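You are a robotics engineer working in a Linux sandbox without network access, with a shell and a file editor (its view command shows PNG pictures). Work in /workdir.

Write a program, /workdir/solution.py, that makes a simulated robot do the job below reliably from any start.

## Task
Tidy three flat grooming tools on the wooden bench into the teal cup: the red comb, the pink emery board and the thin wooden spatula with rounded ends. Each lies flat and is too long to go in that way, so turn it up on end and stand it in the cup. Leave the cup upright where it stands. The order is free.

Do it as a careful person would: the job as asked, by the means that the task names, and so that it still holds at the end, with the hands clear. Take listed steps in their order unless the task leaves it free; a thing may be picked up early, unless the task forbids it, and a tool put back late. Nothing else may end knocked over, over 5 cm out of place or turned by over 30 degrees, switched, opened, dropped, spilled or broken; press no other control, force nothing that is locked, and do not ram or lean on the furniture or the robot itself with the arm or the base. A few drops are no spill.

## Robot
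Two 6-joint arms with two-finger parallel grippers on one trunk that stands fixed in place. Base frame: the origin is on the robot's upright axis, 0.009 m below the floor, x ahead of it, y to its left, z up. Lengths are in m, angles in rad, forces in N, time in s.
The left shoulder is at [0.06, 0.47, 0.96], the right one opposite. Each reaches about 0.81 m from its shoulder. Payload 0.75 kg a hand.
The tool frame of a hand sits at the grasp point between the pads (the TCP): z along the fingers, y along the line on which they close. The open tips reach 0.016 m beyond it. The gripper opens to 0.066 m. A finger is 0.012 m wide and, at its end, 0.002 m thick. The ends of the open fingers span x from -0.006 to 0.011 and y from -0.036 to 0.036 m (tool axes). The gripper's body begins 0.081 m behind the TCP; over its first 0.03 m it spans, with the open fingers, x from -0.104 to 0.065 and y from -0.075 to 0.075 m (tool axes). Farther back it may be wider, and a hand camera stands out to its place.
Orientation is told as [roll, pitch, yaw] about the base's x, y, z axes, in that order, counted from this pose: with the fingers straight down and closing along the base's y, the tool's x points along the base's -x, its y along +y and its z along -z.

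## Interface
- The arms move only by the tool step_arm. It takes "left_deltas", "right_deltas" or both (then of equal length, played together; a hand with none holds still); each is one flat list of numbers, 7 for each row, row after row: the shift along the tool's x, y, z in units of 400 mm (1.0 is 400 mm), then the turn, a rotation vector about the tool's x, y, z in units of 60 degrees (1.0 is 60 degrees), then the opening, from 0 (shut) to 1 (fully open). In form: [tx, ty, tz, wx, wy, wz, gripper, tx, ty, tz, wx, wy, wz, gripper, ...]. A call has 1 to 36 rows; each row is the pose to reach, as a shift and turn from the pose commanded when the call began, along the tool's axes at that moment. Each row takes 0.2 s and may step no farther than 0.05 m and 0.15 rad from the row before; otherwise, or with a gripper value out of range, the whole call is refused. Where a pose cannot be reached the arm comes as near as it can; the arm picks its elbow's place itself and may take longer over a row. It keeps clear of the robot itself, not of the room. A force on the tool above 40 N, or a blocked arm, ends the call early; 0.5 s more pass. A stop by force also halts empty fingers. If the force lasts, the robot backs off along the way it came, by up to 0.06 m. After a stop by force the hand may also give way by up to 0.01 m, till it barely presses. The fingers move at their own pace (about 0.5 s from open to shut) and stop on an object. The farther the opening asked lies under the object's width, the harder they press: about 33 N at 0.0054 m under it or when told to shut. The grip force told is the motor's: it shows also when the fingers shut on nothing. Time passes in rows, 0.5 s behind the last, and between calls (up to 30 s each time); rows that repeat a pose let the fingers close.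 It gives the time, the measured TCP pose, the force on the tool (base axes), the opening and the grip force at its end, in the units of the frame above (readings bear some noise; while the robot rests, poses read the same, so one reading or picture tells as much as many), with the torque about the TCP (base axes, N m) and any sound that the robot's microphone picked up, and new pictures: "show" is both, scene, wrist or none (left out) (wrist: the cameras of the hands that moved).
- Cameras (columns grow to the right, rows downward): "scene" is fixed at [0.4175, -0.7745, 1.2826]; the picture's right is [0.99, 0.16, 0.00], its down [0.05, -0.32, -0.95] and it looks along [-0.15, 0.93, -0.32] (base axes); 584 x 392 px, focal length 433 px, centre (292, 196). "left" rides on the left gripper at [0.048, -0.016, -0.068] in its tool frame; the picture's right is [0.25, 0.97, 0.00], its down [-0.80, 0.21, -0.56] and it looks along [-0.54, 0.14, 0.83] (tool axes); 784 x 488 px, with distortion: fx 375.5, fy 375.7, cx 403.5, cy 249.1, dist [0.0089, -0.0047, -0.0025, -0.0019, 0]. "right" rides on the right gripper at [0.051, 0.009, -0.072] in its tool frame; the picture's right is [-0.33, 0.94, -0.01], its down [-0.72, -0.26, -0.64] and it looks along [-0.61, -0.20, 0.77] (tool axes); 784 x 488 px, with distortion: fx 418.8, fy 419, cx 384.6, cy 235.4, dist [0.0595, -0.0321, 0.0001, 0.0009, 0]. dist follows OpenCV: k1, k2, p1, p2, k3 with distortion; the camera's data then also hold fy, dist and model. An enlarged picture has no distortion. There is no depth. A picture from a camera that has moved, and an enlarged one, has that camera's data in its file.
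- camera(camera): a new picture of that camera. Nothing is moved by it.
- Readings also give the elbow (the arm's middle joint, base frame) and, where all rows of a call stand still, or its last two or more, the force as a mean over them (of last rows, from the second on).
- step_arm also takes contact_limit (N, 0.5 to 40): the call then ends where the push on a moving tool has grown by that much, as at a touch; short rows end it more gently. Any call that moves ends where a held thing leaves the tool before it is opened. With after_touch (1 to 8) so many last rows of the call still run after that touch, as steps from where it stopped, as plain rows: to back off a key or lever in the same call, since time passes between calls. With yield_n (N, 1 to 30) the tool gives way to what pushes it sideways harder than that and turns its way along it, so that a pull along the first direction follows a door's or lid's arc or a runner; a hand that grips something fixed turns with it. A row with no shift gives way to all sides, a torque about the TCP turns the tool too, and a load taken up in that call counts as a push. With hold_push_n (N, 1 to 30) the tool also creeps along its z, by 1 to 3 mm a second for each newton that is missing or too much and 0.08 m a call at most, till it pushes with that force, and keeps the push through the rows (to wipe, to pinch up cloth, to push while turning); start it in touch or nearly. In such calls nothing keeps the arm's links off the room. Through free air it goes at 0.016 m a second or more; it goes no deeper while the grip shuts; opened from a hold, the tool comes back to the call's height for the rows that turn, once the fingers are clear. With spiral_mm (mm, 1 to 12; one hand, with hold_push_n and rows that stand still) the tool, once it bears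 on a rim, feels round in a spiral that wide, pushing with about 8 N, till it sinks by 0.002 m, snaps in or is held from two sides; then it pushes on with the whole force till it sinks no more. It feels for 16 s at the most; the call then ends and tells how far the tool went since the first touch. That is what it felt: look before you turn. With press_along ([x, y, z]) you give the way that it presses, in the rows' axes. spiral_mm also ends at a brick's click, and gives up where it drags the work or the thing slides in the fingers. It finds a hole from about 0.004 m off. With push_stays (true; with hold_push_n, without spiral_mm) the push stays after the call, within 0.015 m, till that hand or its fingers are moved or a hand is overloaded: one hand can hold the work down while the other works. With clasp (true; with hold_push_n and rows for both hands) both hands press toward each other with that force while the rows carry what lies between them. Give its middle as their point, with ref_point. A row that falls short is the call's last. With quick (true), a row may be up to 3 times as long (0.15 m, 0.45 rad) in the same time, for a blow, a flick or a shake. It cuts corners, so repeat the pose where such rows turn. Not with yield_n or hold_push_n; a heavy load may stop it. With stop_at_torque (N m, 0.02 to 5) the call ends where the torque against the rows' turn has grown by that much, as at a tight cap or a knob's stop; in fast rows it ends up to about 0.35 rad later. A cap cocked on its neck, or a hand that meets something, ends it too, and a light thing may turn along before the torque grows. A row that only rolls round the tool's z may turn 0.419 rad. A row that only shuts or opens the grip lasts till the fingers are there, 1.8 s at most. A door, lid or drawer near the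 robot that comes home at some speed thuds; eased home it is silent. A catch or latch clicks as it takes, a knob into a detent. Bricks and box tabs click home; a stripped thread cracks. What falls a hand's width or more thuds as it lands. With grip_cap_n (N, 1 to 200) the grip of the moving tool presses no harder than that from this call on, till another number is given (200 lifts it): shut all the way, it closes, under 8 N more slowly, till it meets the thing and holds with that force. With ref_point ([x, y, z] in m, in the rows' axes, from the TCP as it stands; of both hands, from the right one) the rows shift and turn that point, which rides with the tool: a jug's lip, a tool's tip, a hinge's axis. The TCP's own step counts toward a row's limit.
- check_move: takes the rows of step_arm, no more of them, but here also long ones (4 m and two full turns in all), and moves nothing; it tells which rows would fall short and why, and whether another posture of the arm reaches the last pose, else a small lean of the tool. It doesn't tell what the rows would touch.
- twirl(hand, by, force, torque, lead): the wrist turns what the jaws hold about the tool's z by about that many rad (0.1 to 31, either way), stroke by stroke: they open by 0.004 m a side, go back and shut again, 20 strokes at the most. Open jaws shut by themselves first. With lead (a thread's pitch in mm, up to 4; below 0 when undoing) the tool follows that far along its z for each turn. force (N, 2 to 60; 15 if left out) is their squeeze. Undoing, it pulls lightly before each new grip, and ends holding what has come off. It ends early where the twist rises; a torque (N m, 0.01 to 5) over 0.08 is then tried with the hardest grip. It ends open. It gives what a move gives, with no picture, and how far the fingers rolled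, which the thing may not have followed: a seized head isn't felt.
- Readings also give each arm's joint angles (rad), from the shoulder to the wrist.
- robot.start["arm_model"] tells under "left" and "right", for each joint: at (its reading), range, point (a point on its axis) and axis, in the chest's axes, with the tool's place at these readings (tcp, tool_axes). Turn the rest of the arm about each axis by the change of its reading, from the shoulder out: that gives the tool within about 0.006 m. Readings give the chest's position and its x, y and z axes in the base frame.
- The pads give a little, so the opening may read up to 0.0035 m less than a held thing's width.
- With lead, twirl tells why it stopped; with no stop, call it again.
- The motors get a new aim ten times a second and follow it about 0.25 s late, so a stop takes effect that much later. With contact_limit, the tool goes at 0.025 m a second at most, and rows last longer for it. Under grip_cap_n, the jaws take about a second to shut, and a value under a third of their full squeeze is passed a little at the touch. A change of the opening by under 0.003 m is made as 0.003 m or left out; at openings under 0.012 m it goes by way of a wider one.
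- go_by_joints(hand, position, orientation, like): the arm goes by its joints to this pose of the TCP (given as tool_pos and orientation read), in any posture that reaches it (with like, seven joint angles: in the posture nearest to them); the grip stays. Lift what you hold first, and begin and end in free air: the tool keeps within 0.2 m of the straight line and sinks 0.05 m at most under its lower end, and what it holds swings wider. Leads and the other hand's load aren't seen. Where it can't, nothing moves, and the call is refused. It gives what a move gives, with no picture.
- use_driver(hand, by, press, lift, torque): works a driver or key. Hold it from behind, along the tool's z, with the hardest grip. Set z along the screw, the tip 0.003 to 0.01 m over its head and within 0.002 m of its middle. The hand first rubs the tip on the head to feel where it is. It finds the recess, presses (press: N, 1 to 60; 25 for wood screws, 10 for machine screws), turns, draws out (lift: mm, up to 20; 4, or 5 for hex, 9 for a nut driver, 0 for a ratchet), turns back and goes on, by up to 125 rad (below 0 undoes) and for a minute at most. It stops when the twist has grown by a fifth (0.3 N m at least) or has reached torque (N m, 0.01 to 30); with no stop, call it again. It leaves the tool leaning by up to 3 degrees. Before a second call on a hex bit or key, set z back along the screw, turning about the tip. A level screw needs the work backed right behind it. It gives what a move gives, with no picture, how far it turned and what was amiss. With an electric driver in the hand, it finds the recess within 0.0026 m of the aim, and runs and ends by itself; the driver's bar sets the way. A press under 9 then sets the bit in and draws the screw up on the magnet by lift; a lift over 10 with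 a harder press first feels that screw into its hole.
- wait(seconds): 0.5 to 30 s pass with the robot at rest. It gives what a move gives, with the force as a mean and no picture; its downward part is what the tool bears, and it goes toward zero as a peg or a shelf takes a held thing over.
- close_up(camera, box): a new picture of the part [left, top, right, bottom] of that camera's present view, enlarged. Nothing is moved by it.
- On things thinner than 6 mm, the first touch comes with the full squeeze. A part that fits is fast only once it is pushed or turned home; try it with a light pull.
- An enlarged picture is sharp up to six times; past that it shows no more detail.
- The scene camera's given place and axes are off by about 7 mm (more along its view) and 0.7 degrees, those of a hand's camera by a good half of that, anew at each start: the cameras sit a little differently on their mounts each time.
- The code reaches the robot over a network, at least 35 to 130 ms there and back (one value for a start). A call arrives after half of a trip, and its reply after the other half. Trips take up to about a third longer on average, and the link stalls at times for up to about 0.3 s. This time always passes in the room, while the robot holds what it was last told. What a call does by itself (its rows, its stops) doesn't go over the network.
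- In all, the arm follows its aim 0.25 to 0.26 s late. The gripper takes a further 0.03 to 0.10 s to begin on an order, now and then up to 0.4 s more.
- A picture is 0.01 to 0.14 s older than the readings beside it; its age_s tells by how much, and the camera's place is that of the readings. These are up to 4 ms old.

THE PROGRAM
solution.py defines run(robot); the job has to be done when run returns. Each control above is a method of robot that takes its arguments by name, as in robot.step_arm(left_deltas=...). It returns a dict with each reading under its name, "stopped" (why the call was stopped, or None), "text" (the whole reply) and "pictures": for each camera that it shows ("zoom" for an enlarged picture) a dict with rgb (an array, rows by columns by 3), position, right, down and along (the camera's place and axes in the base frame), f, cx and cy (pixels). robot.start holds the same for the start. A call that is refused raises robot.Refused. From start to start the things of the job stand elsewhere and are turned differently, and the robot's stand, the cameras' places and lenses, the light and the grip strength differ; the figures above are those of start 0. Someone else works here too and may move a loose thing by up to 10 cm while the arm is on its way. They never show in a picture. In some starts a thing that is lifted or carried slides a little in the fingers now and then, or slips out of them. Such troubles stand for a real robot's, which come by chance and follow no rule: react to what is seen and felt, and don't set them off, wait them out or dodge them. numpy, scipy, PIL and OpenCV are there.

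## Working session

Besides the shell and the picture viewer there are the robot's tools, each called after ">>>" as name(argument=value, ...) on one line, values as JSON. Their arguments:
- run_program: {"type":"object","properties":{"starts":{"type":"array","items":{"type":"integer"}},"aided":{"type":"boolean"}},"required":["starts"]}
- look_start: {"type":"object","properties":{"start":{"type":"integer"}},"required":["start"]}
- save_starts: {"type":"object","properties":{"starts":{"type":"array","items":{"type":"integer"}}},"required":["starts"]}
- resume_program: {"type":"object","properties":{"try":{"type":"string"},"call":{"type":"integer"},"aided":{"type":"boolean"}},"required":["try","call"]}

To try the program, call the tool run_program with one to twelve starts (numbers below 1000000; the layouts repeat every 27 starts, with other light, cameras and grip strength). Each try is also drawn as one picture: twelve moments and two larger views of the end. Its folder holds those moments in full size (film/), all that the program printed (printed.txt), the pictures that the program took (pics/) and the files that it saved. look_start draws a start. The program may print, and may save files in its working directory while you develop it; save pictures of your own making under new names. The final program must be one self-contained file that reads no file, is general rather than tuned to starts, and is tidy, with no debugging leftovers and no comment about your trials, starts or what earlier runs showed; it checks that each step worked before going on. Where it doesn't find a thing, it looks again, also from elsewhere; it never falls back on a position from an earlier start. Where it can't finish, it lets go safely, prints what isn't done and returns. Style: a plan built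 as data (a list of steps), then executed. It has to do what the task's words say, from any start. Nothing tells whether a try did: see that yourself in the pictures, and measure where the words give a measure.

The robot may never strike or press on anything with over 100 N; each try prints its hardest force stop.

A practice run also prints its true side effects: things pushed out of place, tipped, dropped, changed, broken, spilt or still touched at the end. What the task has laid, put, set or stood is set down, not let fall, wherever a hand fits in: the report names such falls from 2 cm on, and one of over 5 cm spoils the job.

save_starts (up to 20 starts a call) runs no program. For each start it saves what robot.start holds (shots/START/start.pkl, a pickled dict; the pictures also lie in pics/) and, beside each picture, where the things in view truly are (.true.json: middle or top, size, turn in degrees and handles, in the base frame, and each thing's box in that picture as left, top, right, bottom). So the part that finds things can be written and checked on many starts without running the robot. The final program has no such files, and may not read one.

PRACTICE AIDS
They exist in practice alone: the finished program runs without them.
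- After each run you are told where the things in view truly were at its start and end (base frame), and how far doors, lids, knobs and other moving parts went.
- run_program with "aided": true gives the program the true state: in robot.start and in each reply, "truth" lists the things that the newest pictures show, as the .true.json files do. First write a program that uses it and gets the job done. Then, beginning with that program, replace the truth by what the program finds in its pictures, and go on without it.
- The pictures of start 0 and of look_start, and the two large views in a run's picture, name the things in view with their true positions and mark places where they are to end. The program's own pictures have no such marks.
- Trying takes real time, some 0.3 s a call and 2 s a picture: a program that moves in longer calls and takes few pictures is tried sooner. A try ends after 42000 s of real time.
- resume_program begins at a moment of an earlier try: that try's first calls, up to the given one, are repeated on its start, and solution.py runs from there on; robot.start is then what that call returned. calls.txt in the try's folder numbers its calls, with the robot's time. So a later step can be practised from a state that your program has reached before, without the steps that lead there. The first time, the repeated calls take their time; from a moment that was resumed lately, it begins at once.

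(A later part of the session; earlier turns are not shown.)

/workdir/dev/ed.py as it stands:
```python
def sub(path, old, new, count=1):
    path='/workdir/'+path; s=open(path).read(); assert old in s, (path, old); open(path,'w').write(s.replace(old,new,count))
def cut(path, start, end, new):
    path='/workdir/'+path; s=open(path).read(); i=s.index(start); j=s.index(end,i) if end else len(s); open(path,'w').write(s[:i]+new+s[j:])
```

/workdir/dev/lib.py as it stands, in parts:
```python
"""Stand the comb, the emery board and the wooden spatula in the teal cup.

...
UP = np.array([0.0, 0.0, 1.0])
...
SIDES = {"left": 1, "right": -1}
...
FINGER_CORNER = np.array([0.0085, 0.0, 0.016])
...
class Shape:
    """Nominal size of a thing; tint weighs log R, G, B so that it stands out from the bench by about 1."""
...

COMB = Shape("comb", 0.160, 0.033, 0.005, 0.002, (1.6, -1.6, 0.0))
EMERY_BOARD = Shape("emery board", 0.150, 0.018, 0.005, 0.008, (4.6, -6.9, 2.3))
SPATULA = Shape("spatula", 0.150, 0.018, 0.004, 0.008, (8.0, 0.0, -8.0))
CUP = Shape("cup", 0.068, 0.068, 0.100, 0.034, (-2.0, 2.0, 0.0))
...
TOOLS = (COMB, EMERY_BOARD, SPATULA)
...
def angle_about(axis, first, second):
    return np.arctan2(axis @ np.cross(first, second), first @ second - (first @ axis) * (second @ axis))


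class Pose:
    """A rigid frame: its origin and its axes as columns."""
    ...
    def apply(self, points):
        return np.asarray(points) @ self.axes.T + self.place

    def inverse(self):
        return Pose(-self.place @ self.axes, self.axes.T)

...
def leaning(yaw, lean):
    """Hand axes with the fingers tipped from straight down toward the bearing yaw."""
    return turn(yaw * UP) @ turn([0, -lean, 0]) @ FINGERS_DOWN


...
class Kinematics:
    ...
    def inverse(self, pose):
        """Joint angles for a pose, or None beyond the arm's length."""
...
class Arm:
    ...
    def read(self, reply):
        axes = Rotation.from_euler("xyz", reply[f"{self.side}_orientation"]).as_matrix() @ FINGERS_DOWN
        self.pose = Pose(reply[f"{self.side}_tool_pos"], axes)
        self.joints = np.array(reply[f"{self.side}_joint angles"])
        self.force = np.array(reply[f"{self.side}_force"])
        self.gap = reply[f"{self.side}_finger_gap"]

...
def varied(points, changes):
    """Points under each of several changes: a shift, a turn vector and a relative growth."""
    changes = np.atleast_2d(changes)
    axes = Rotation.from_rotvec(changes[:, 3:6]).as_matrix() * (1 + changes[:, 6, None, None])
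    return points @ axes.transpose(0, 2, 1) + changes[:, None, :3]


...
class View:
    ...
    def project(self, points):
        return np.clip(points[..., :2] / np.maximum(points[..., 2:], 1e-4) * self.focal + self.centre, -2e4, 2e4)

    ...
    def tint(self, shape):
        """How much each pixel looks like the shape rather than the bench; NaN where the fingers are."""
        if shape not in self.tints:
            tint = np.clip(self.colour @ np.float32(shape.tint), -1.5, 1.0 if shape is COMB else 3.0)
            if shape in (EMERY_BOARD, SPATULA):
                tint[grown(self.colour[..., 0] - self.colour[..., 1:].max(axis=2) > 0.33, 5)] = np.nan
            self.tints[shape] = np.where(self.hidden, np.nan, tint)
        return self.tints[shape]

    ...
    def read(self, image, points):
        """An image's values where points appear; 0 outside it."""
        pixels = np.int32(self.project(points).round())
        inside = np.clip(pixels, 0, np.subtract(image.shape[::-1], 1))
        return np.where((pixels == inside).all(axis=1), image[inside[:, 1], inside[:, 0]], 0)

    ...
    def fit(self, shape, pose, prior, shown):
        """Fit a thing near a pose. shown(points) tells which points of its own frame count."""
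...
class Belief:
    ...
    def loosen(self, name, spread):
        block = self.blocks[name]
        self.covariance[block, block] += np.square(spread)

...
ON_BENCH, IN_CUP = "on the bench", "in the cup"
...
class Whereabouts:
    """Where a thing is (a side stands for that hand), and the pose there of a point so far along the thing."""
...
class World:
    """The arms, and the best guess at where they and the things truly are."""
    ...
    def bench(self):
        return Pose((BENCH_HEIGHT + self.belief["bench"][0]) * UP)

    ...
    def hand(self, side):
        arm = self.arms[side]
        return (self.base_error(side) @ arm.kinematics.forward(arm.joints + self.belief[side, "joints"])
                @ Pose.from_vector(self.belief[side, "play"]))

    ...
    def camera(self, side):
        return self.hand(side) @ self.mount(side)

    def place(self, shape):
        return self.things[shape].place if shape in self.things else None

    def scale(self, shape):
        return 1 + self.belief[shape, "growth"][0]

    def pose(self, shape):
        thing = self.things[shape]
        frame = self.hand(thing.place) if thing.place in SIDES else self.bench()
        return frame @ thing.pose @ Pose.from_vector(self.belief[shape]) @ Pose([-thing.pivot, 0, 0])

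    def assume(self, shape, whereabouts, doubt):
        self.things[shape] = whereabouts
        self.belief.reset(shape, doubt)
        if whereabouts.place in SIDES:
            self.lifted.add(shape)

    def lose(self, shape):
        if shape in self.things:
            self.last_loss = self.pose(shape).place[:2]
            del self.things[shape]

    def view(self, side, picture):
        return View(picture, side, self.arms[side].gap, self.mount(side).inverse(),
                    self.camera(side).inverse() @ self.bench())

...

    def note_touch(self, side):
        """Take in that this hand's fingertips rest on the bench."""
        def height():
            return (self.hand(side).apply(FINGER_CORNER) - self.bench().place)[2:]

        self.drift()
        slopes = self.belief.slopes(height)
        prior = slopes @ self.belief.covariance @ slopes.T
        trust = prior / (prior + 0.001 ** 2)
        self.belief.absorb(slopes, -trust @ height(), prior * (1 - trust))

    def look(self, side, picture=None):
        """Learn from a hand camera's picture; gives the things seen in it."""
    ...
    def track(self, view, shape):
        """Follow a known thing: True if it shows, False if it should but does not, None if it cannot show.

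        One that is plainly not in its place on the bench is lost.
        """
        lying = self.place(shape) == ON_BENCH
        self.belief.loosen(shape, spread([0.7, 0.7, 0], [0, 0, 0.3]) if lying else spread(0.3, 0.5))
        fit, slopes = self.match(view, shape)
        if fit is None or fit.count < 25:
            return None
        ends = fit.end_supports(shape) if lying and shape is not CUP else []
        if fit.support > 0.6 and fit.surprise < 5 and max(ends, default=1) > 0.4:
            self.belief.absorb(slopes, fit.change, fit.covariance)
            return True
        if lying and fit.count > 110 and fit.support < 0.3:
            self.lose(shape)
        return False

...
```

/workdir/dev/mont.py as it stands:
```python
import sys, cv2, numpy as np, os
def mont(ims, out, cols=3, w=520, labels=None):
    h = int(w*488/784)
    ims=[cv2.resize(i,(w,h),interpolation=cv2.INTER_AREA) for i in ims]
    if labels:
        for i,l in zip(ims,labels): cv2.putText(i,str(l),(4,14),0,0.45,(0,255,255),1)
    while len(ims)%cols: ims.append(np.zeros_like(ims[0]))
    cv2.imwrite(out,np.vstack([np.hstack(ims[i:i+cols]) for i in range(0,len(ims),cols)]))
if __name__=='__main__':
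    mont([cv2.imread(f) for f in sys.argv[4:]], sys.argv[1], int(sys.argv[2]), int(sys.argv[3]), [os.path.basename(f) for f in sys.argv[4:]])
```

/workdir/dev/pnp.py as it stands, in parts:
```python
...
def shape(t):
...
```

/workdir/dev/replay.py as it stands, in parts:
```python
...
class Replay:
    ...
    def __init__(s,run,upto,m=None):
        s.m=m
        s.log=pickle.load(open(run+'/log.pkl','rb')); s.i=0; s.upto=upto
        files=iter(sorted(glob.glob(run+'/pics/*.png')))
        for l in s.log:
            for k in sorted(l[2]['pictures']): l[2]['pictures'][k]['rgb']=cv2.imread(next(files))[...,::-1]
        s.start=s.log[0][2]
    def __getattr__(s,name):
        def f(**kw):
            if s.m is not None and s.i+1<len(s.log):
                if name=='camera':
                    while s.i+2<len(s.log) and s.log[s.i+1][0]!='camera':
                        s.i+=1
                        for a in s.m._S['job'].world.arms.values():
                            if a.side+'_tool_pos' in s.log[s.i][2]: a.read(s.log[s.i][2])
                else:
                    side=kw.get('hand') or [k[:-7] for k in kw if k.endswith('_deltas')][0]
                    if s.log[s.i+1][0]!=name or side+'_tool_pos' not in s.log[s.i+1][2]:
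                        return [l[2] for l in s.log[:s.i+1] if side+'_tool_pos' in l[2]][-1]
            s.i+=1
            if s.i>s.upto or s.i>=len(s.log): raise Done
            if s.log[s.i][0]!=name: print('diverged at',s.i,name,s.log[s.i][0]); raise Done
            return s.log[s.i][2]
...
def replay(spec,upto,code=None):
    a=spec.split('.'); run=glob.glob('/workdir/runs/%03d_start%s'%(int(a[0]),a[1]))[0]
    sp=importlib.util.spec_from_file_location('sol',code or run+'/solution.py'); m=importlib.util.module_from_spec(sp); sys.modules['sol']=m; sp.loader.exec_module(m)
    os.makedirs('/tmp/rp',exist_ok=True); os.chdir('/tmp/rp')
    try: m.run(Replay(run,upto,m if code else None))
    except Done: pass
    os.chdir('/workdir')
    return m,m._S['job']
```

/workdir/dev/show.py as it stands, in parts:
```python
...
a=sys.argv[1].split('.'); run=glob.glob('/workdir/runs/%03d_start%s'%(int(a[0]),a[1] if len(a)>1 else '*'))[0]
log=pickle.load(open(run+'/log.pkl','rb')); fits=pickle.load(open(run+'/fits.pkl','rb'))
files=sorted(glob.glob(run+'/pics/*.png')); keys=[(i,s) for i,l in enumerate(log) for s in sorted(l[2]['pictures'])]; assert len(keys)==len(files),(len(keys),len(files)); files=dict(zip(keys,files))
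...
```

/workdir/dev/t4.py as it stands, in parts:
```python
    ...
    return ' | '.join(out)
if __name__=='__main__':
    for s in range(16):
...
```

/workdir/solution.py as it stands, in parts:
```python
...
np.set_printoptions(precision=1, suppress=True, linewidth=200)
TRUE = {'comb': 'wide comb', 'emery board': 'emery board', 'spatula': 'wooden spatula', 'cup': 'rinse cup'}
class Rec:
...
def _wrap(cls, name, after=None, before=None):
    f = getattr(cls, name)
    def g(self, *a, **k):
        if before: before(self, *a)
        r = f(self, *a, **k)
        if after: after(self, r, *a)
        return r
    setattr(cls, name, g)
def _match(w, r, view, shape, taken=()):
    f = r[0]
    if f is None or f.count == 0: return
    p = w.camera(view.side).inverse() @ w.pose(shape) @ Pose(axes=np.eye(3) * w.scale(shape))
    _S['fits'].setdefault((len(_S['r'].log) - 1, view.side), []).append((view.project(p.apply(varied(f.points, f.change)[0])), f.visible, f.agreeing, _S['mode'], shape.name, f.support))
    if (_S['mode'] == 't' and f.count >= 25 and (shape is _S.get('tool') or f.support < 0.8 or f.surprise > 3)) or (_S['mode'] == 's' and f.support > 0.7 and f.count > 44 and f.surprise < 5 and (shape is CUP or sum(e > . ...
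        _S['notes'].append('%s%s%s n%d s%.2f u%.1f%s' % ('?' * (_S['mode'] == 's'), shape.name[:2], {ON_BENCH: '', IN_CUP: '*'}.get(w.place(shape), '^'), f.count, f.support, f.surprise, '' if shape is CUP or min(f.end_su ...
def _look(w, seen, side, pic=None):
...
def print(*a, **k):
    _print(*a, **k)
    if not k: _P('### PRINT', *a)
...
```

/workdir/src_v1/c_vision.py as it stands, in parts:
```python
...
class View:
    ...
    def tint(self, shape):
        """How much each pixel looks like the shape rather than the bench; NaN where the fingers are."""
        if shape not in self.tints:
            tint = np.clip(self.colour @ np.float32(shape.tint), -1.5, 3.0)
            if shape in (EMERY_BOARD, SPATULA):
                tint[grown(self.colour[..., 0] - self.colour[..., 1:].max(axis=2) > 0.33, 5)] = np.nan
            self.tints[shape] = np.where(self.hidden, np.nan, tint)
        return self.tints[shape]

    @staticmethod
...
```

```bash
cd /workdir/dev && git -C .. status >/dev/null 2>&1; python3 - <<'E'
from ed import *
cut('dev/replay.py',"            if s.m is not None","            s.i+=1\n            if s.i>s.upto","")
E
mkdir -p ev && cat > rec.py <<'E'
"""record the estimation events of runs"""
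import sys,glob,os,pickle,importlib.util,io,contextlib
from replay import Replay,Done
runs=[r for r in sorted(glob.glob('/workdir/runs/*')) if int(r[14:17])>=9 and int(r[14:17]) not in (13,15) and os.path.exists(r+'/log.pkl')]
for run in runs[int(sys.argv[1])::2]:
    out='/workdir/dev/ev/'+run.split('/')[-1]+'.pkl'
    if os.path.exists(out): continue
    sp=importlib.util.spec_from_file_location('sol',run+'/solution.py'); m=importlib.util.module_from_spec(sp); sys.modules['sol']=m; sp.loader.exec_module(m)
    os.makedirs('/tmp/rp'+sys.argv[1],exist_ok=True); os.chdir('/tmp/rp'+sys.argv[1])
    R=Replay(run,99999); E=[]; D={'d':0,'step':''}
    def hook(cls,name,rec):
        f=getattr(cls,name)
        def g(self,*a,**k):
            D['d']+=1
            try: return f(self,*a,**k)
            finally:
                D['d']-=1
                if D['d']==0 and rec: E.append((R.i,D['step'],name,*rec(*a)))
        setattr(cls,name,g)
    hook(m.World,'__init__',None)
    hook(m.World,'look',lambda s,p=None:(s,)); hook(m.World,'note_touch',lambda s:(s,)); hook(m.World,'lose',lambda s:(s.name,))
    hook(m.Belief,'loosen',lambda s,v:(s.name,v))
    hook(m.World,'assume',lambda s,w,d:(s.name,w.place,w.pose.place,w.pose.axes,d))
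    for n in m.FETCH+m.STAND+('clear_hands','lay_down','back_out'): m._wrap(m.Job,n,before=lambda j,t=None,n=n:D.update(step=n))
    if hasattr(m,'_jolt'):
        P=m._P
        def _P(*a):
            if a[0]=='INJECT cup': raise Done
            P(*a)
        m._P=_P
    try:
        with contextlib.redirect_stdout(io.StringIO()): m.run(R)
    except Done: pass
    print(run,len(E),R.i,len(R.log),flush=True); pickle.dump(E,open(out,'wb'))
E
cat > shadow.py <<'E'
"""estimation-only replay with the present lib"""
import sys,glob,pickle,os
os.environ['OMP_NUM_THREADS']='1'
import lib
from lib import *
from replay import Replay
cv2.setNumThreads(1)
np.set_printoptions(precision=1,suppress=True,linewidth=200)
TRUE={'comb':'wide comb','emery board':'emery board','spatula':'wooden spatula','cup':'rinse cup'}
SH={s.name:s for s in (CUP,*TOOLS)}
def shadow(name,verbose=False,upto=9999):
    log=Replay('/workdir/runs/'+name,0).log; E=pickle.load(open('/workdir/dev/ev/'+name+'.pkl','rb'))
    class R: start=log[0][2]
    w=World(R); at=0; T={}; rows=[]; fits=[]; notes=[]; F={}
    match=w.match; track=w.track; mode={'t':False}
    def m(view,shape,*a):
        r=match(view,shape,*a); f=r[0]
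        if f is not None and f.count>=25:
            p=w.camera(view.side).inverse()@w.pose(shape)@Pose(axes=np.eye(3)*w.scale(shape))
            F.setdefault((at,view.side),[]).append((view.project(p.apply(varied(f.points,f.change)[0])),f.visible,f.agreeing,'t' if mode['t'] else 's',shape.name,f.support))
            if mode['t']:
                fits.append((at,shape.name,w.place(shape),view.side,f.count,f.support,f.surprise)); notes.append('%s n%d s%.2f u%.1f'%(shape.name[:2],f.count,f.support,f.surprise))
        return r
    def t(*a):
        mode['t']=True; r=track(*a); mode['t']=False; return r
    w.match=m; w.track=t
    for i,step,ev,*a in E:
        if i>upto: break
        for k in range(at,i+1):
            r=log[k][2]
            for arm in w.arms.values():
                if log[k][0]!='camera' and (arm.side+'_deltas' in log[k][1] or log[k][1].get('hand')==arm.side): arm.read(r)
        at=i
        if ev=='look':
            r=log[i][2]; new={t['name']:t for t in r.get('truth',[])}; T.update(new); notes.clear()
            seen=w.look(a[0],r['pictures'][a[0]]); e=''
            for s in TOOLS:
                if w.place(s) in SIDES and TRUE[s.name] in new and w.place(CUP) and 'rinse cup' in T:
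                    d=1000*(w.pose(s).apply([0,0,s.height/2])-w.pose(CUP).apply([0,0,.05])-(np.array(T[TRUE[s.name]]['centre'])-T['rinse cup']['centre']))
                    e=str(d); rows.append((i,step,s.name,a[0]!=w.place(s),s in seen,*d))
            if verbose: print(i,step,a[0][0],[s.name[:2] for s in seen],' | '.join(notes),e)
        elif ev=='note_touch': w.note_touch(a[0])
        elif ev=='lose': w.lose(SH[a[0]])
        elif ev=='loosen':
            if SH[a[0]] in w.things: w.belief.loosen(SH[a[0]],a[1])
        elif ev=='assume':
            s=SH[a[0]]; place=a[1]
            if place in SIDES:
                h=w.hand(place); along=-s.length/2+.023
                if s in w.things:
                    p=w.pose(s); along=(p.inverse()@h).apply(FINGER_CORNER)[0]*np.sign(p.axes[:,1]@h.axes[:,1])
                lean=angle_about(h.axes[:,1],h.axes[:,2],-UP)
                w.assume(s,Whereabouts(place,Pose(FINGER_CORNER,leaning(0,lean).T),along),a[4])
            elif place==IN_CUP:
                if s in w.things: w.assume(s,Whereabouts(IN_CUP,w.bench().inverse()@w.pose(s)@Pose([s.length/2,0,0]),s.length/2),a[4])
            else: w.assume(s,Whereabouts(ON_BENCH,Pose(a[2],a[3])),a[4])
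    if verbose: pickle.dump(F,open('/tmp/fits.pkl','wb')); return w
    return name,rows,fits,{k:w.belief[k] for k in w.belief.blocks if isinstance(k,tuple) and k[0] in SIDES},[w.scale(s) for s in (CUP,*TOOLS)]
def every(tag):
    from multiprocessing import Pool
    names=[f.split('/')[-1][:-4] for f in sorted(glob.glob('/workdir/dev/ev/*.pkl'))]
    with Pool(2) as p: res=p.map(shadow,names,1)
    pickle.dump(res,open('/tmp/sh_%s.pkl'%tag,'wb')); report(res)
def report(res):
    L=np.array([r[5:] for x in res for r in x[1] if r[1]=='lower' and r[3]]); h=np.hypot(L[:,0],L[:,1])
    print('lower n',len(L),'xy',np.percentile(h,[50,90,98,100]),'z',np.percentile(L[:,2],[0,2,50,98,100]),'unseen',sum(not r[4] for x in res for r in x[1] if r[1] in('lower','carry','lift')))
    U=np.array([f[6] for x in res for f in x[2] if f[5]>.85 and f[4]>80]); print('surprise n',len(U),np.percentile(U,[50,90,99,100]),(U>4).sum(),(U>5).sum())
    for x in res:
        bad=[(f[0],f[1][:2],f[3][0],round(f[6],1)) for f in x[2] if f[5]>.85 and f[4]>80 and f[6]>4]
        e=[(r[0],r[2][:2],round(np.hypot(*r[5:7])),round(r[7])) for r in x[1] if r[1]=='lower' and r[3] and (np.hypot(*r[5:7])>5.5 or abs(r[7])>7)]
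        if bad or e: print(x[0],bad,e[:4])
if __name__=='__main__':
    if sys.argv[1][0].isdigit(): shadow(sys.argv[1],True,int(sys.argv[2]))
    else: every(sys.argv[1])
E
(OMP_NUM_THREADS=1 python3 rec.py 0 > /tmp/r0.txt 2>&1 & OMP_NUM_THREADS=1 python3 rec.py 1 > /tmp/r1.txt 2>&1; wait); cat /tmp/r0.txt /tmp/r1.txt | cut -c15- | tr '\n' ';'
```

```text
009_start0 95 220 221;009_start10 99 217 218;009_start4 83 172 173;010_start11 141 313 314;010_start39 91 208 209;010_start6 86 198 199;t recent call last):;ir/dev/rec.py", line 32, in <module>;xtlib.redirect_stdout(io.StringIO()): m.run(R);                                      ~~~~~^^^;ir/runs/011_start13/solution.py", line 1612, in run;robot);^^^^^^;ir/runs/011_start13/solution.py", line 1520, in run;ng = Job(robot), TOOLS;     ~~~^^^^^^^;ir/runs/011_start13/solution.py", line 1227, in __init__;.look(side, robot.start["pictures"][side]);~~~~~^^^^^^^^^^^^^^^^^^^^^^^^^^^^^^^^^^^^^;ir/dev/rec.py", line 15, in g;n f(self,*a,**k);  ~^^^^^^^^^^^^^;ir/runs/011_start13/solution.py", line 1555, in g;, *a, **k);ir/runs/011_start13/solution.py", line 776, in look;hape] is False and self.place(shape) not in SIDES and self.search(view, shape, seen):;                                                      ~~~~~~~~~~~^^^^^^^^^^^^^^^^^^^;ir/runs/011_start13/solution.py", line 1555, in g;, *a, **k);ir/runs/011_start13/solution.py", line 874, in search;s = self.match(view, shape, taken);    ~~~~~~~~~~^^^^^^^^^^^^^^^^^^^^;ir/runs/011_start13/solution.py", line 1556, in g;after(self, r, *a);~~~~~^^^^^^^^^^^^^;tch() takes 4 positional arguments but 5 were given;009_start1 81 170 171;009_start12 96 218 219;009_start9 102 235 236;010_start37 91 220 221;010_start5 81 181 182;010_start8 99 225 226;t recent call last):;ir/dev/rec.py", line 32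, in <module>;xtlib.redirect_stdout(io.StringIO()): m.run(R);                                      ~~~~~^^^;ir/runs/011_start14/solution.py", line 1612, in run;robot);^^^^^^;ir/runs/011_start14/solution.py", line 1520, in run;ng = Job(robot), TOOLS;     ~~~^^^^^^^;ir/runs/011_start14/solution.py", line 1227, in __init__;.look(side, robot.start["pictures"][side]);~~~~~^^^^^^^^^^^^^^^^^^^^^^^^^^^^^^^^^^^^^;ir/dev/rec.py", line 15, in g;n f(self,*a,**k);  ~^^^^^^^^^^^^^;ir/runs/011_start14/solution.py", line 1555, in g;, *a, **k);ir/runs/011_start14/solution.py", line 776, in look;hape] is False and self.place(shape) not in SIDES and self.search(view, shape, seen):;                                                      ~~~~~~~~~~~^^^^^^^^^^^^^^^^^^^;ir/runs/011_start14/solution.py", line 1555, in g;, *a, **k);ir/runs/011_start14/solution.py", line 874, in search;s = self.match(view, shape, taken);    ~~~~~~~~~~^^^^^^^^^^^^^^^^^^^^;ir/runs/011_start14/solution.py", line 1556, in g;after(self, r, *a);~~~~~^^^^^^^^^^^^^;tch() takes 4 positional arguments but 5 were given;
```

```bash
cd /workdir/dev && sed -i 's/not in (13,15)/not in (11,13,15)/' rec.py && (OMP_NUM_THREADS=1 python3 rec.py 0 > /tmp/r0.txt 2>&1 & OMP_NUM_THREADS=1 python3 rec.py 1 > /tmp/r1.txt 2>&1; wait); tail -n 7 /tmp/r0.txt /tmp/r1.txt | cut -c15- | tr '\n' ';'; time python3 shadow.py base 2>&1 | tail -30
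```

```text
t <==;012_start13 84 173 174;012_start15 81 179 180;012_start35 84 175 176;014_start27 26 39 228;014_start33 20 35 182;016_start59 114 265 266;;t <==;012_start14 121 280 281;012_start30 81 178 179;012_start38 88 195 196;014_start32 14 29 225;016_start54 116 275 276;lower n 339 xy [1.4 2.9 4.3 8. ] z [-2.2 -1.1  1.7  5.3  9.8] unseen 16
surprise n 2081 [ 0.7  1.5  2.8 10.7] 7 5
009_start4 [(79, 'co', 'l', 4.3)] []
009_start9 [(54, 'co', 'l', 4.1)] []
012_start14 [(31, 'cu', 'r', 6.7)] [(39, 'co', 7, 2), (45, 'co', 6, 3), (49, 'co', 8, 4), (52, 'co', 8, 5)]
014_start27 [(27, 'co', 'r', 6.8), (29, 'co', 'r', 8.1)] [(31, 'co', 4, 8), (35, 'co', 6, 10)]
016_start54 [(157, 'em', 'r', 6.0)] []
016_start59 [(198, 'sp', 'r', 10.7)] []
real	3m24.793s
user	6m36.432s
sys	0m1.971s
```

```bash
cd /workdir/dev && python3 shadow.py 012_start14 72; python3 shadow.py 014_start27 37; python3 shadow.py 010_start37 104 | tail -14; python3 - <<'E'
import pickle,numpy as np
np.set_printoptions(precision=1,suppress=True,linewidth=200)
res=pickle.load(open('/tmp/sh_base.pkl','rb')); D=np.pi/180
u=np.array([1e-3]*3+[D]*3)
for k,un in (('base',u),('joints',D),('mount',u),('play',u)):
    for s in ('left','right'):
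        A=np.array([x[3][s,k]/un for x in res if not x[0].startswith('014')]); print(k,s,'mean',A.mean(0),'sd',A.std(0),'max',abs(A).max(0))
S=np.array([x[4] for x in res])*100-100; print(S.mean(0),S.std(0))
for x in res:
    if x[0] in('012_start14','014_start27'): print(x[0],{k:v/(D if k[1]=='joints' else u) for k,v in x[3].items() if k[1]!='growth'})
E
```

```text
0  l ['co']  
0  r ['sp'] co n47 s0.00 u0.0 
5 clear_hands l ['co', 'sp'] co n160 s1.00 u1.1 | sp n27 s0.78 u3.8 
6 clear_hands r ['sp'] sp n160 s1.00 u1.3 
9 locate l ['co', 'cu'] co n108 s1.00 u2.0 | sp n160 s0.14 u3.7 
11 approach l ['co'] co n32 s1.00 u2.0 
13 approach l ['co'] co n95 s1.00 u0.8 
15 approach l ['co'] co n127 s0.99 u0.7 
23 pinch l ['co'] co n160 s0.98 u1.7 
26 lift l ['co'] co n125 s0.90 u0.8 [ 9.3 -7.3  0.2]
31 carry r ['co', 'cu', 'sp'] cu n144 s0.92 u6.7 | co n117 s0.83 u3.8 [-23.7 -14.3   9.8]
37 carry r ['cu', 'co'] cu n145 s0.87 u1.9 | co n132 s0.85 u4.6 [-5.4 -7.3  3.4]
38 lower l ['cu', 'co'] cu n208 s0.89 u2.2 | co n126 s0.95 u1.9 [-4.3 -5.8  0.4]
39 lower r ['cu', 'co'] cu n145 s0.86 u0.8 | co n137 s0.85 u1.8 [-3.9 -5.3  1.6]
44 lower l ['cu', 'co'] cu n148 s0.89 u1.0 | co n126 s0.94 u0.6 [-4.  -5.5  2.7]
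45 lower r ['cu', 'co'] cu n145 s0.85 u0.7 | co n129 s0.88 u1.5 [-3.6 -5.4  2.7]
49 lower r ['cu', 'co'] cu n134 s0.84 u0.6 | co n139 s0.88 u1.7 [-2.2 -7.4  3.9]
52 lower r ['cu', 'co'] cu n131 s0.85 u0.6 | co n138 s0.85 u0.6 [-1.7 -7.8  5.2]
65 lower r ['cu', 'co'] cu n99 s0.88 u1.0 | co n67 s0.76 u0.9 [-2.6 -7.2  6.4]
69 confirm r ['cu', 'co'] cu n132 s0.84 u0.4 | co n92 s0.90 u0.9 
72 confirm l ['cu', 'co', 'sp', 'em'] cu n113 s0.96 u3.6 | co n107 s0.99 u1.8 | sp n67 s0.99 u1.7 
0  l []  
0  r []  
5 clear_hands l ['cu', 'co']  
6 clear_hands r ['co', 'em'] co n29 s1.00 u0.6 
9 approach l ['co'] co n59 s1.00 u3.4 
11 approach l ['co'] co n118 s1.00 u1.3 
13 approach l ['co'] co n160 s0.98 u1.0 
19 pinch l ['co'] co n160 s0.98 u1.1 
22 lift l ['co'] co n123 s0.95 u2.0 [-6.2  3.3 -0.3]
27 carry r ['cu'] cu n144 s0.81 u1.9 | co n143 s0.98 u6.8 [-9.   4.2  5.3]
28 lower l ['cu', 'co'] cu n115 s0.98 u1.3 | co n124 s0.94 u2.8 [ 0.8 -0.3 -1.2]
29 lower r ['cu'] cu n144 s0.81 u0.6 | co n145 s0.98 u8.1 [ 0.9 -0.4 -1.2]
30 lower l ['cu'] cu n175 s0.97 u0.9 | co n130 s0.49 u3.9 [ 0.8 -0.6 -2. ]
31 lower r ['cu', 'co'] cu n144 s0.81 u0.5 | co n143 s1.00 u3.1 [3.5 1.9 8.3]
34 lower l ['cu', 'em'] cu n119 s0.95 u0.4 | co n124 s0.76 u5.9 | em n46 s1.00 u1.9 [4.2 1.5 9. ]
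35 lower r ['cu', 'co'] cu n144 s0.83 u0.3 | co n149 s0.96 u2.8 [5.4 2.3 9.8]
36 lower l ['cu', 'co'] cu n125 s0.90 u0.4 | co n122 s0.91 u3.4 | em n45 s0.78 u1.0 [1.3 2.1 0.9]
37 lower r ['cu', 'co'] cu n144 s0.81 u0.2 | co n143 s0.64 u2.8 [-1.4  1.9  1.5]
45 approach l ['cu', 'co', 'sp'] cu n87 s0.97 u0.9 | co n41 s0.90 u0.3 | sp n33 s1.00 u0.5 
48 approach l ['co'] co n82 s0.87 u0.7 
50 approach l ['co'] co n105 s0.90 u0.7 
58 pinch l ['co'] co n120 s0.92 u1.8 
61 lift l ['co'] co n88 s0.86 u1.5 [ 3.1 -0.8 -0.7]
67 carry r ['cu', 'co', 'em', 'sp'] cu n145 s0.98 u0.2 | co n148 s0.92 u1.2 | em n160 s1.00 u0.3 | sp n63 s1.00 u0.8 [-0.8 -0.7  1.7]
68 lower l ['cu', 'co'] cu n76 s0.91 u1.2 | co n89 s1.00 u1.2 [-0.7 -0.7  2. ]
69 lower r ['cu', 'co', 'em', 'sp'] cu n145 s0.99 u0.2 | co n147 s0.92 u0.7 | em n160 s1.00 u0.1 | sp n62 s1.00 u0.7 [-0.8 -0.6  1.9]
72 lower l ['cu', 'co'] cu n103 s0.91 u0.9 | co n89 s0.96 u0.9 [-0.5 -0.5  1.2]
73 lower r ['cu', 'co', 'em', 'sp'] cu n145 s0.99 u0.2 | co n119 s0.92 u0.8 | em n160 s1.00 u0.1 | sp n62 s1.00 u0.7 [-0.2 -0.6  1.2]
78 lower r ['cu', 'co', 'em', 'sp'] cu n145 s0.99 u0.1 | co n144 s0.97 u0.9 | em n160 s1.00 u0.1 | sp n62 s1.00 u0.7 [-0.5 -0.2  2.7]
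82 lower r ['cu', 'co', 'em', 'sp'] cu n146 s0.99 u0.1 | co n145 s1.00 u0.6 | em n160 s1.00 u0.1 | sp n62 s1.00 u0.7 [-0.3 -0.1  2.7]
100 lower r ['cu', 'co', 'em', 'sp'] cu n110 s1.00 u0.3 | co n111 s1.00 u0.4 | em n160 s1.00 u0.2 | sp n62 s1.00 u0.7 [-1.2 -0.3  2.5]
104 confirm r ['cu', 'co', 'em', 'sp'] cu n110 s0.97 u0.3 | co n124 s0.77 u1.4 | em n160 s1.00 u0.1 | sp n62 s1.00 u0.6 
base left mean [ 0.  -0.8  0.3  0.   0.2  0.1] sd [6.7 6.4 1.  0.2 0.2 0.2] max [11.9 12.8  2.9  0.3  0.6  0.6]
base right mean [ 1.8 -0.6  0.2  0.1  0.2 -0. ] sd [5.5 6.2 1.4 0.2 0.2 0.1] max [12.8 11.7  2.7  0.5  0.6  0.3]
joints left mean [-0.1 -0.   0.   0.   0.1 -0.3 -1.2] sd [0.4 0.2 0.  0.2 1.6 1.8 1.9] max [1.2 0.6 0.  0.5 3.3 3.5 5.4]
joints right mean [-0.  -0.1  0.   0.   0.7 -0.6  0.5] sd [0.3 0.2 0.  0.3 1.5 1.6 2.4] max [0.5 0.5 0.  0.6 2.9 3.6 4.3]
mount left mean [-0.8  0.8 -1.1  0.  -0.  -0.1] sd [2.7 2.4 5.7 0.2 0.2 0.2] max [ 5.8  5.2 10.6  0.4  0.3  0.6]
mount right mean [-0.1  1.   1.8 -0.1  0.   0. ] sd [2.  2.3 4.5 0.1 0.1 0.2] max [ 3.9  5.2 11.9  0.3  0.3  0.5]
play left mean [-0.1  0.2 -0.3  0.1  0.  -0.1] sd [0.5 0.6 0.5 0.2 0.1 0.1] max [0.8 1.6 1.3 0.4 0.3 0.4]
play right mean [ 0.1 -0.  -0.1 -0.1  0.1  0. ] sd [0.2 0.3 0.2 0.1 0.1 0.1] max [0.5 0.6 0.5 0.3 0.3 0.3]
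[ 1.6 -2.4 -0.6 -0.4] [0.4 0.8 0.4 0.4]
012_start14 {('left', 'base'): array([ 5.9, -7.4,  2.9,  0.2,  0.5, -0.3]), ('left', 'joints'): array([ 0.7,  0.6,  0. , -0.3, -3.1,  2.7,  0.2]), ('left', 'play'): array([-0.8,  1.6, -0.2, -0.4, -0.2, -0.4]), ('left', 'mount'): array([-1.3,  2.6, -0.4,  0.1,  0.2, -0.6]), ('right', 'base'): array([ 5.7, -7.2, -2.2,  0.3,  0.2, -0.1]), ('right', 'joints'): array([-0.1, -0.2,  0. ,  0.1,  1. ,  1.4, -0.7]), ('right', 'play'): array([ 0.2, -0.4,  0.1, -0.1,  0.2,  0.1]), ('right', 'mount'): array([ 2.4,  0.1,  3.8, -0. ,  0.2,  0.3])}
014_start27 {('left', 'base'): array([ 3.7, 10.2, -7.4, -0.2,  0.2,  0.5]), ('left', 'joints'): array([-0.9, -0.1,  0. , -0.2,  1.5, -0.6, -5. ]), ('left', 'play'): array([-0.7, -1.1, -0.4, -0.1,  0.1,  0. ]), ('left', 'mount'): array([ 0.6, -0.1,  2.2,  0.1,  0.1,  0.2]), ('right', 'base'): array([ 7.1,  4.6,  6.9, -0.2,  0. , -0. ]), ('right', 'joints'): array([-0.1,  0.6,  0. ,  0.4, -0.6, -0.9,  1.3]), ('right', 'play'): array([-0.5, -0.1, -1.1,  0. ,  0. ,  0.4]), ('right', 'mount'): array([-2.7,  2.1, -3.6, -0.2, -0.1, -0.3])}
```

```bash
cd /workdir/dev && sed -i "s|fits=pickle.load(open(run+'/fits.pkl','rb'))|fits=pickle.load(open('/tmp/fits.pkl' if __import__('os').environ.get('SH') else run+'/fits.pkl','rb'))|" show.py && python3 shadow.py 014_start27 37 >/dev/null && SH=1 python3 show.py 14.27 2 5 6 22 27 28; python3 - <<'E'
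import pickle,glob,collections
S=collections.Counter()
for f in glob.glob('/workdir/runs/*/log.pkl'):
    T={t['name']:t for l in pickle.load(open(f,'rb')) for t in l[2].get('truth',[])}
    for k in ('wide comb','emery board','wooden spatula','rinse cup'):
        if k in T: S[k,str(T[k].get('size'))]+=1
print(S)
E
```

```text
Counter({('wide comb', '[0.16, 0.033, 0.005]'): 48, ('emery board', '[0.018, 0.15, 0.005]'): 48, ('wooden spatula', '[0.018, 0.15, 0.004]'): 48, ('rinse cup', '[0.072, 0.068, 0.1]'): 48})
```

View /workdir/pics/a.png

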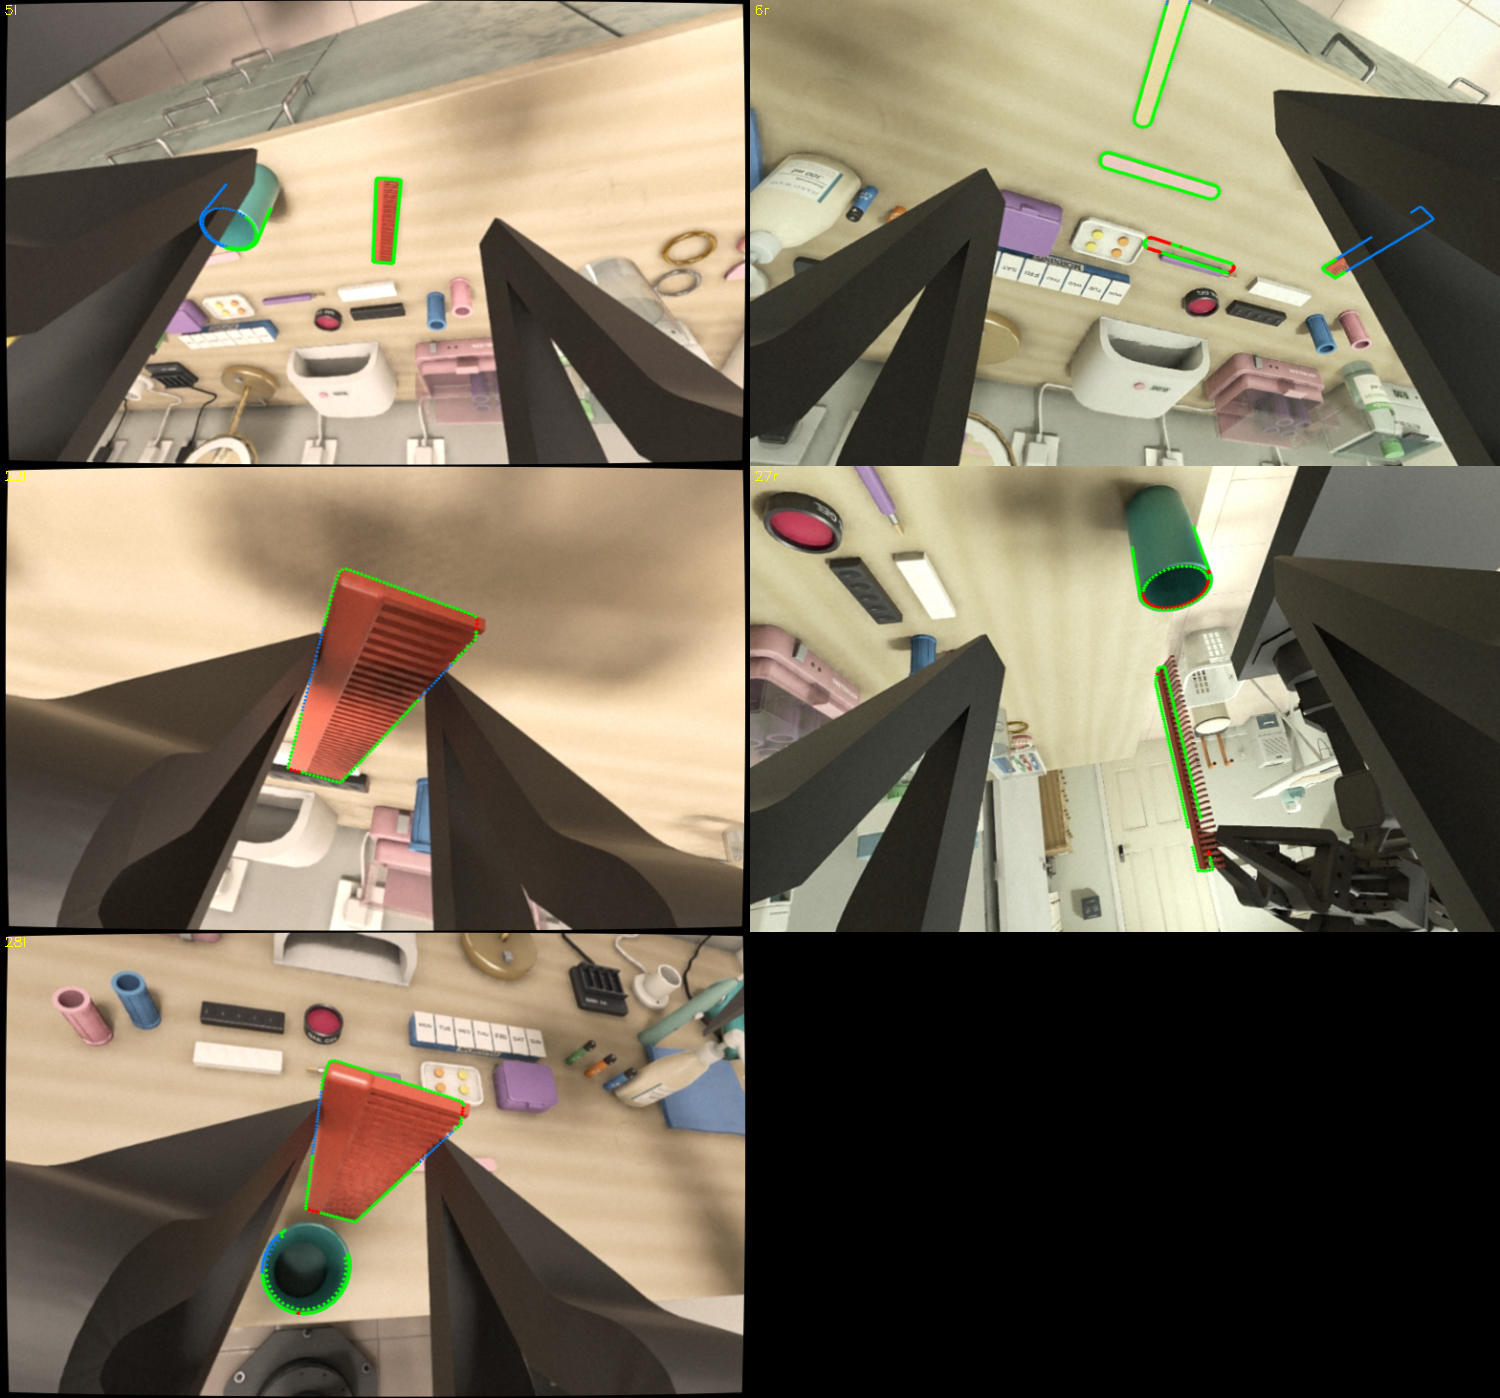

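```bash
cd /workdir/dev && python3 - <<'E'
from ed import *
sub('src/c_vision.py','''            tint = np.clip(self.colour @ np.float32(shape.tint), -1.5, 1.0 if shape is COMB else 3.0)
            if shape in (EMERY_BOARD, SPATULA):
''','''            tint = np.clip(self.colour @ np.float32(shape.tint), -1.5, 3.0)
            if shape is COMB:
                tooth_gap = cv2.getStructuringElement(cv2.MORPH_ELLIPSE, (7, 7))
                tint = cv2.morphologyEx(np.minimum(tint, 1.0), cv2.MORPH_CLOSE, tooth_gap)
            elif shape is not CUP:
''')
sub('src/a_head.py','Shape("comb", 0.160, 0.033,','Shape("comb", 0.160, 0.032,')
sub('src/e_world.py','if fit.support > 0.6 and fit.surprise < 5 and','if fit.support > 0.6 and fit.surprise < min(2.3 + fit.count / 40, 5) and')
E
cat ../src/[a-g]_*.py > lib.py; cat >> shadow.py <<'E'
E
sed -i "s|^    for x in res:|    print('scales',np.mean([x[4] for x in res],0)*100-100,'z bias',[np.mean([r[7] for x in res for r in x[1] if r[1]=='lower' and r[3] and r[2]==t.name]).round(1) for t in TOOLS],'comb support',np.percentile([f[5]*100 for x in res for f in x[2] if f[1]=='comb' and f[2] in SIDES],[0,2,10,50]))\n    for x in res:|" shadow.py; python3 -c "
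from shadow import *
report(pickle.load(open('/tmp/sh_base.pkl','rb')))" | head -3; python3 shadow.py v1
```

```text
lower n 339 xy [1.4 2.9 4.3 8. ] z [-2.2 -1.1  1.7  5.3  9.8] unseen 16
surprise n 2081 [ 0.7  1.5  2.8 10.7] 7 5
scales [ 1.6 -2.4 -0.6 -0.4] z bias [np.float64(2.2), np.float64(1.9), np.float64(1.4)] comb support [47.9 57.1 77.3 96.3]
lower n 339 xy [1.5 2.6 3.5 5.5] z [-2.2 -1.1  1.6  3.9  4.7] unseen 11
surprise n 2091 [ 0.7  1.4  2.6 10.8] 5 2
scales [ 1.4 -1.7 -0.6 -0.5] z bias [np.float64(1.8), np.float64(1.7), np.float64(1.2)] comb support [54.6 65.9 85.4 97.1]
009_start12 [(129, 'em', 'r', 4.4)] []
009_start4 [(79, 'co', 'l', 4.1)] []
010_start37 [(9, 'em', 'l', 4.3)] []
014_start27 [] [(35, 'co', 6, 2)]
016_start54 [(157, 'em', 'r', 6.0)] []
016_start59 [(198, 'sp', 'r', 10.8)] []
```

```bash
cd /workdir/dev && python3 - <<'E'
import pickle,numpy as np
res=pickle.load(open('/tmp/sh_v1.pkl','rb'))
print([(x[0][1:],r[0],r[1],r[2][:2]) for x in res for r in x[1] if r[1] in('lower','carry','lift') and not r[4]])
for x in res:
    b=[(f[0],f[1][:2],'own' if f[2]==f[3] else f[3][0],int(f[4]),round(float(f[5]),2)) for f in x[2] if (f[2] in('left','right') and f[5]<.75) or (f[1]=='cup' and f[4]>80 and f[5]<.7)]
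    if b: print(x[0],b)
E
python3 shadow.py 014_start27 37 | tail -12
```

```text
[('10_start5', 58, 'lower', 'co'), ('10_start8', 134, 'lower', 'em'), ('10_start8', 138, 'lower', 'em'), ('12_start35', 28, 'lower', 'co'), ('12_start35', 104, 'lower', 'em'), ('12_start35', 106, 'lower', 'em'), ('14_start27', 30, 'lower', 'co'), ('14_start27', 34, 'lower', 'co'), ('16_start54', 136, 'lower', 'em'), ('16_start54', 137, 'lower', 'em'), ('16_start54', 138, 'lower', 'em')]
009_start12 [(177, 'sp', 'own', 123, 0.71)]
010_start11 [(182, 'sp', 'l', 49, 0.69)]
010_start39 [(34, 'co', 'own', 126, 0.64)]
010_start5 [(25, 'cu', 'l', 123, 0.67)]
010_start8 [(29, 'co', 'own', 132, 0.66), (33, 'co', 'own', 133, 0.65), (134, 'em', 'own', 68, 0.5), (138, 'em', 'own', 72, 0.5)]
012_start30 [(15, 'cu', 'l', 82, 0.65), (65, 'cu', 'r', 118, 0.62), (124, 'cu', 'r', 94, 0.55)]
012_start35 [(28, 'co', 'own', 126, 0.59)]
012_start38 [(107, 'em', 'own', 71, 0.69), (111, 'em', 'own', 68, 0.72)]
014_start27 [(30, 'co', 'own', 130, 0.55)]
016_start54 [(138, 'em', 'own', 76, 0.42)]
13 approach l ['co'] co n160 s0.98 u0.9 
19 pinch l ['co'] co n160 s0.98 u1.1 
22 lift l ['co'] co n122 s0.95 u1.8 [-5.9  3.  -0.1]
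27 carry r ['cu', 'co'] cu n144 s0.81 u1.9 | co n144 s0.93 u2.0 [-2.5 -0.6  1.7]
28 lower l ['cu', 'co'] cu n176 s0.95 u1.8 | co n124 s0.95 u2.2 [-1.1  1.4 -1.4]
29 lower r ['cu', 'co'] cu n145 s0.81 u0.8 | co n144 s0.95 u1.6 [-1.5  2.   0.3]
30 lower l ['cu'] cu n177 s0.99 u1.3 | co n130 s0.55 u1.3 [-1.4  2.   0.4]
31 lower r ['cu', 'co'] cu n144 s0.81 u0.6 | co n144 s0.92 u3.1 [3.5 1.5 0.2]
34 lower l ['cu', 'em'] cu n126 s0.94 u0.7 | co n124 s0.77 u6.7 | em n46 s1.00 u2.7 [ 3.5 -0.   0.2]
35 lower r ['cu', 'co'] cu n144 s0.83 u0.6 | co n155 s0.88 u2.9 [5.5 0.2 1.5]
36 lower l ['cu', 'co'] cu n126 s0.91 u0.6 | co n123 s0.96 u3.6 | em n48 s0.81 u1.0 [ 0.5  1.  -0.6]
37 lower r ['cu', 'co'] cu n144 s0.83 u0.6 | co n145 s0.90 u2.3 [-0.8  1.2  1.5]
```

```bash
cd /workdir/dev && i=0; for c in "010_start8 10.8 29 134" "012_start35 12.35 28 104" "012_start30 12.30 65 124"; do set -- $c; python3 shadow.py $1 $4 >/dev/null; SH=1 python3 show.py $2 2 $3 $4; cp ../pics/a.png ../pics/b$i.png; i=$((i+1)); done; python3 -c "
import cv2,numpy as np
cv2.imwrite('../pics/a.png',np.vstack([cv2.imread('../pics/b%d.png'%i) for i in range(3)]))"
```

```text
(no output)
```

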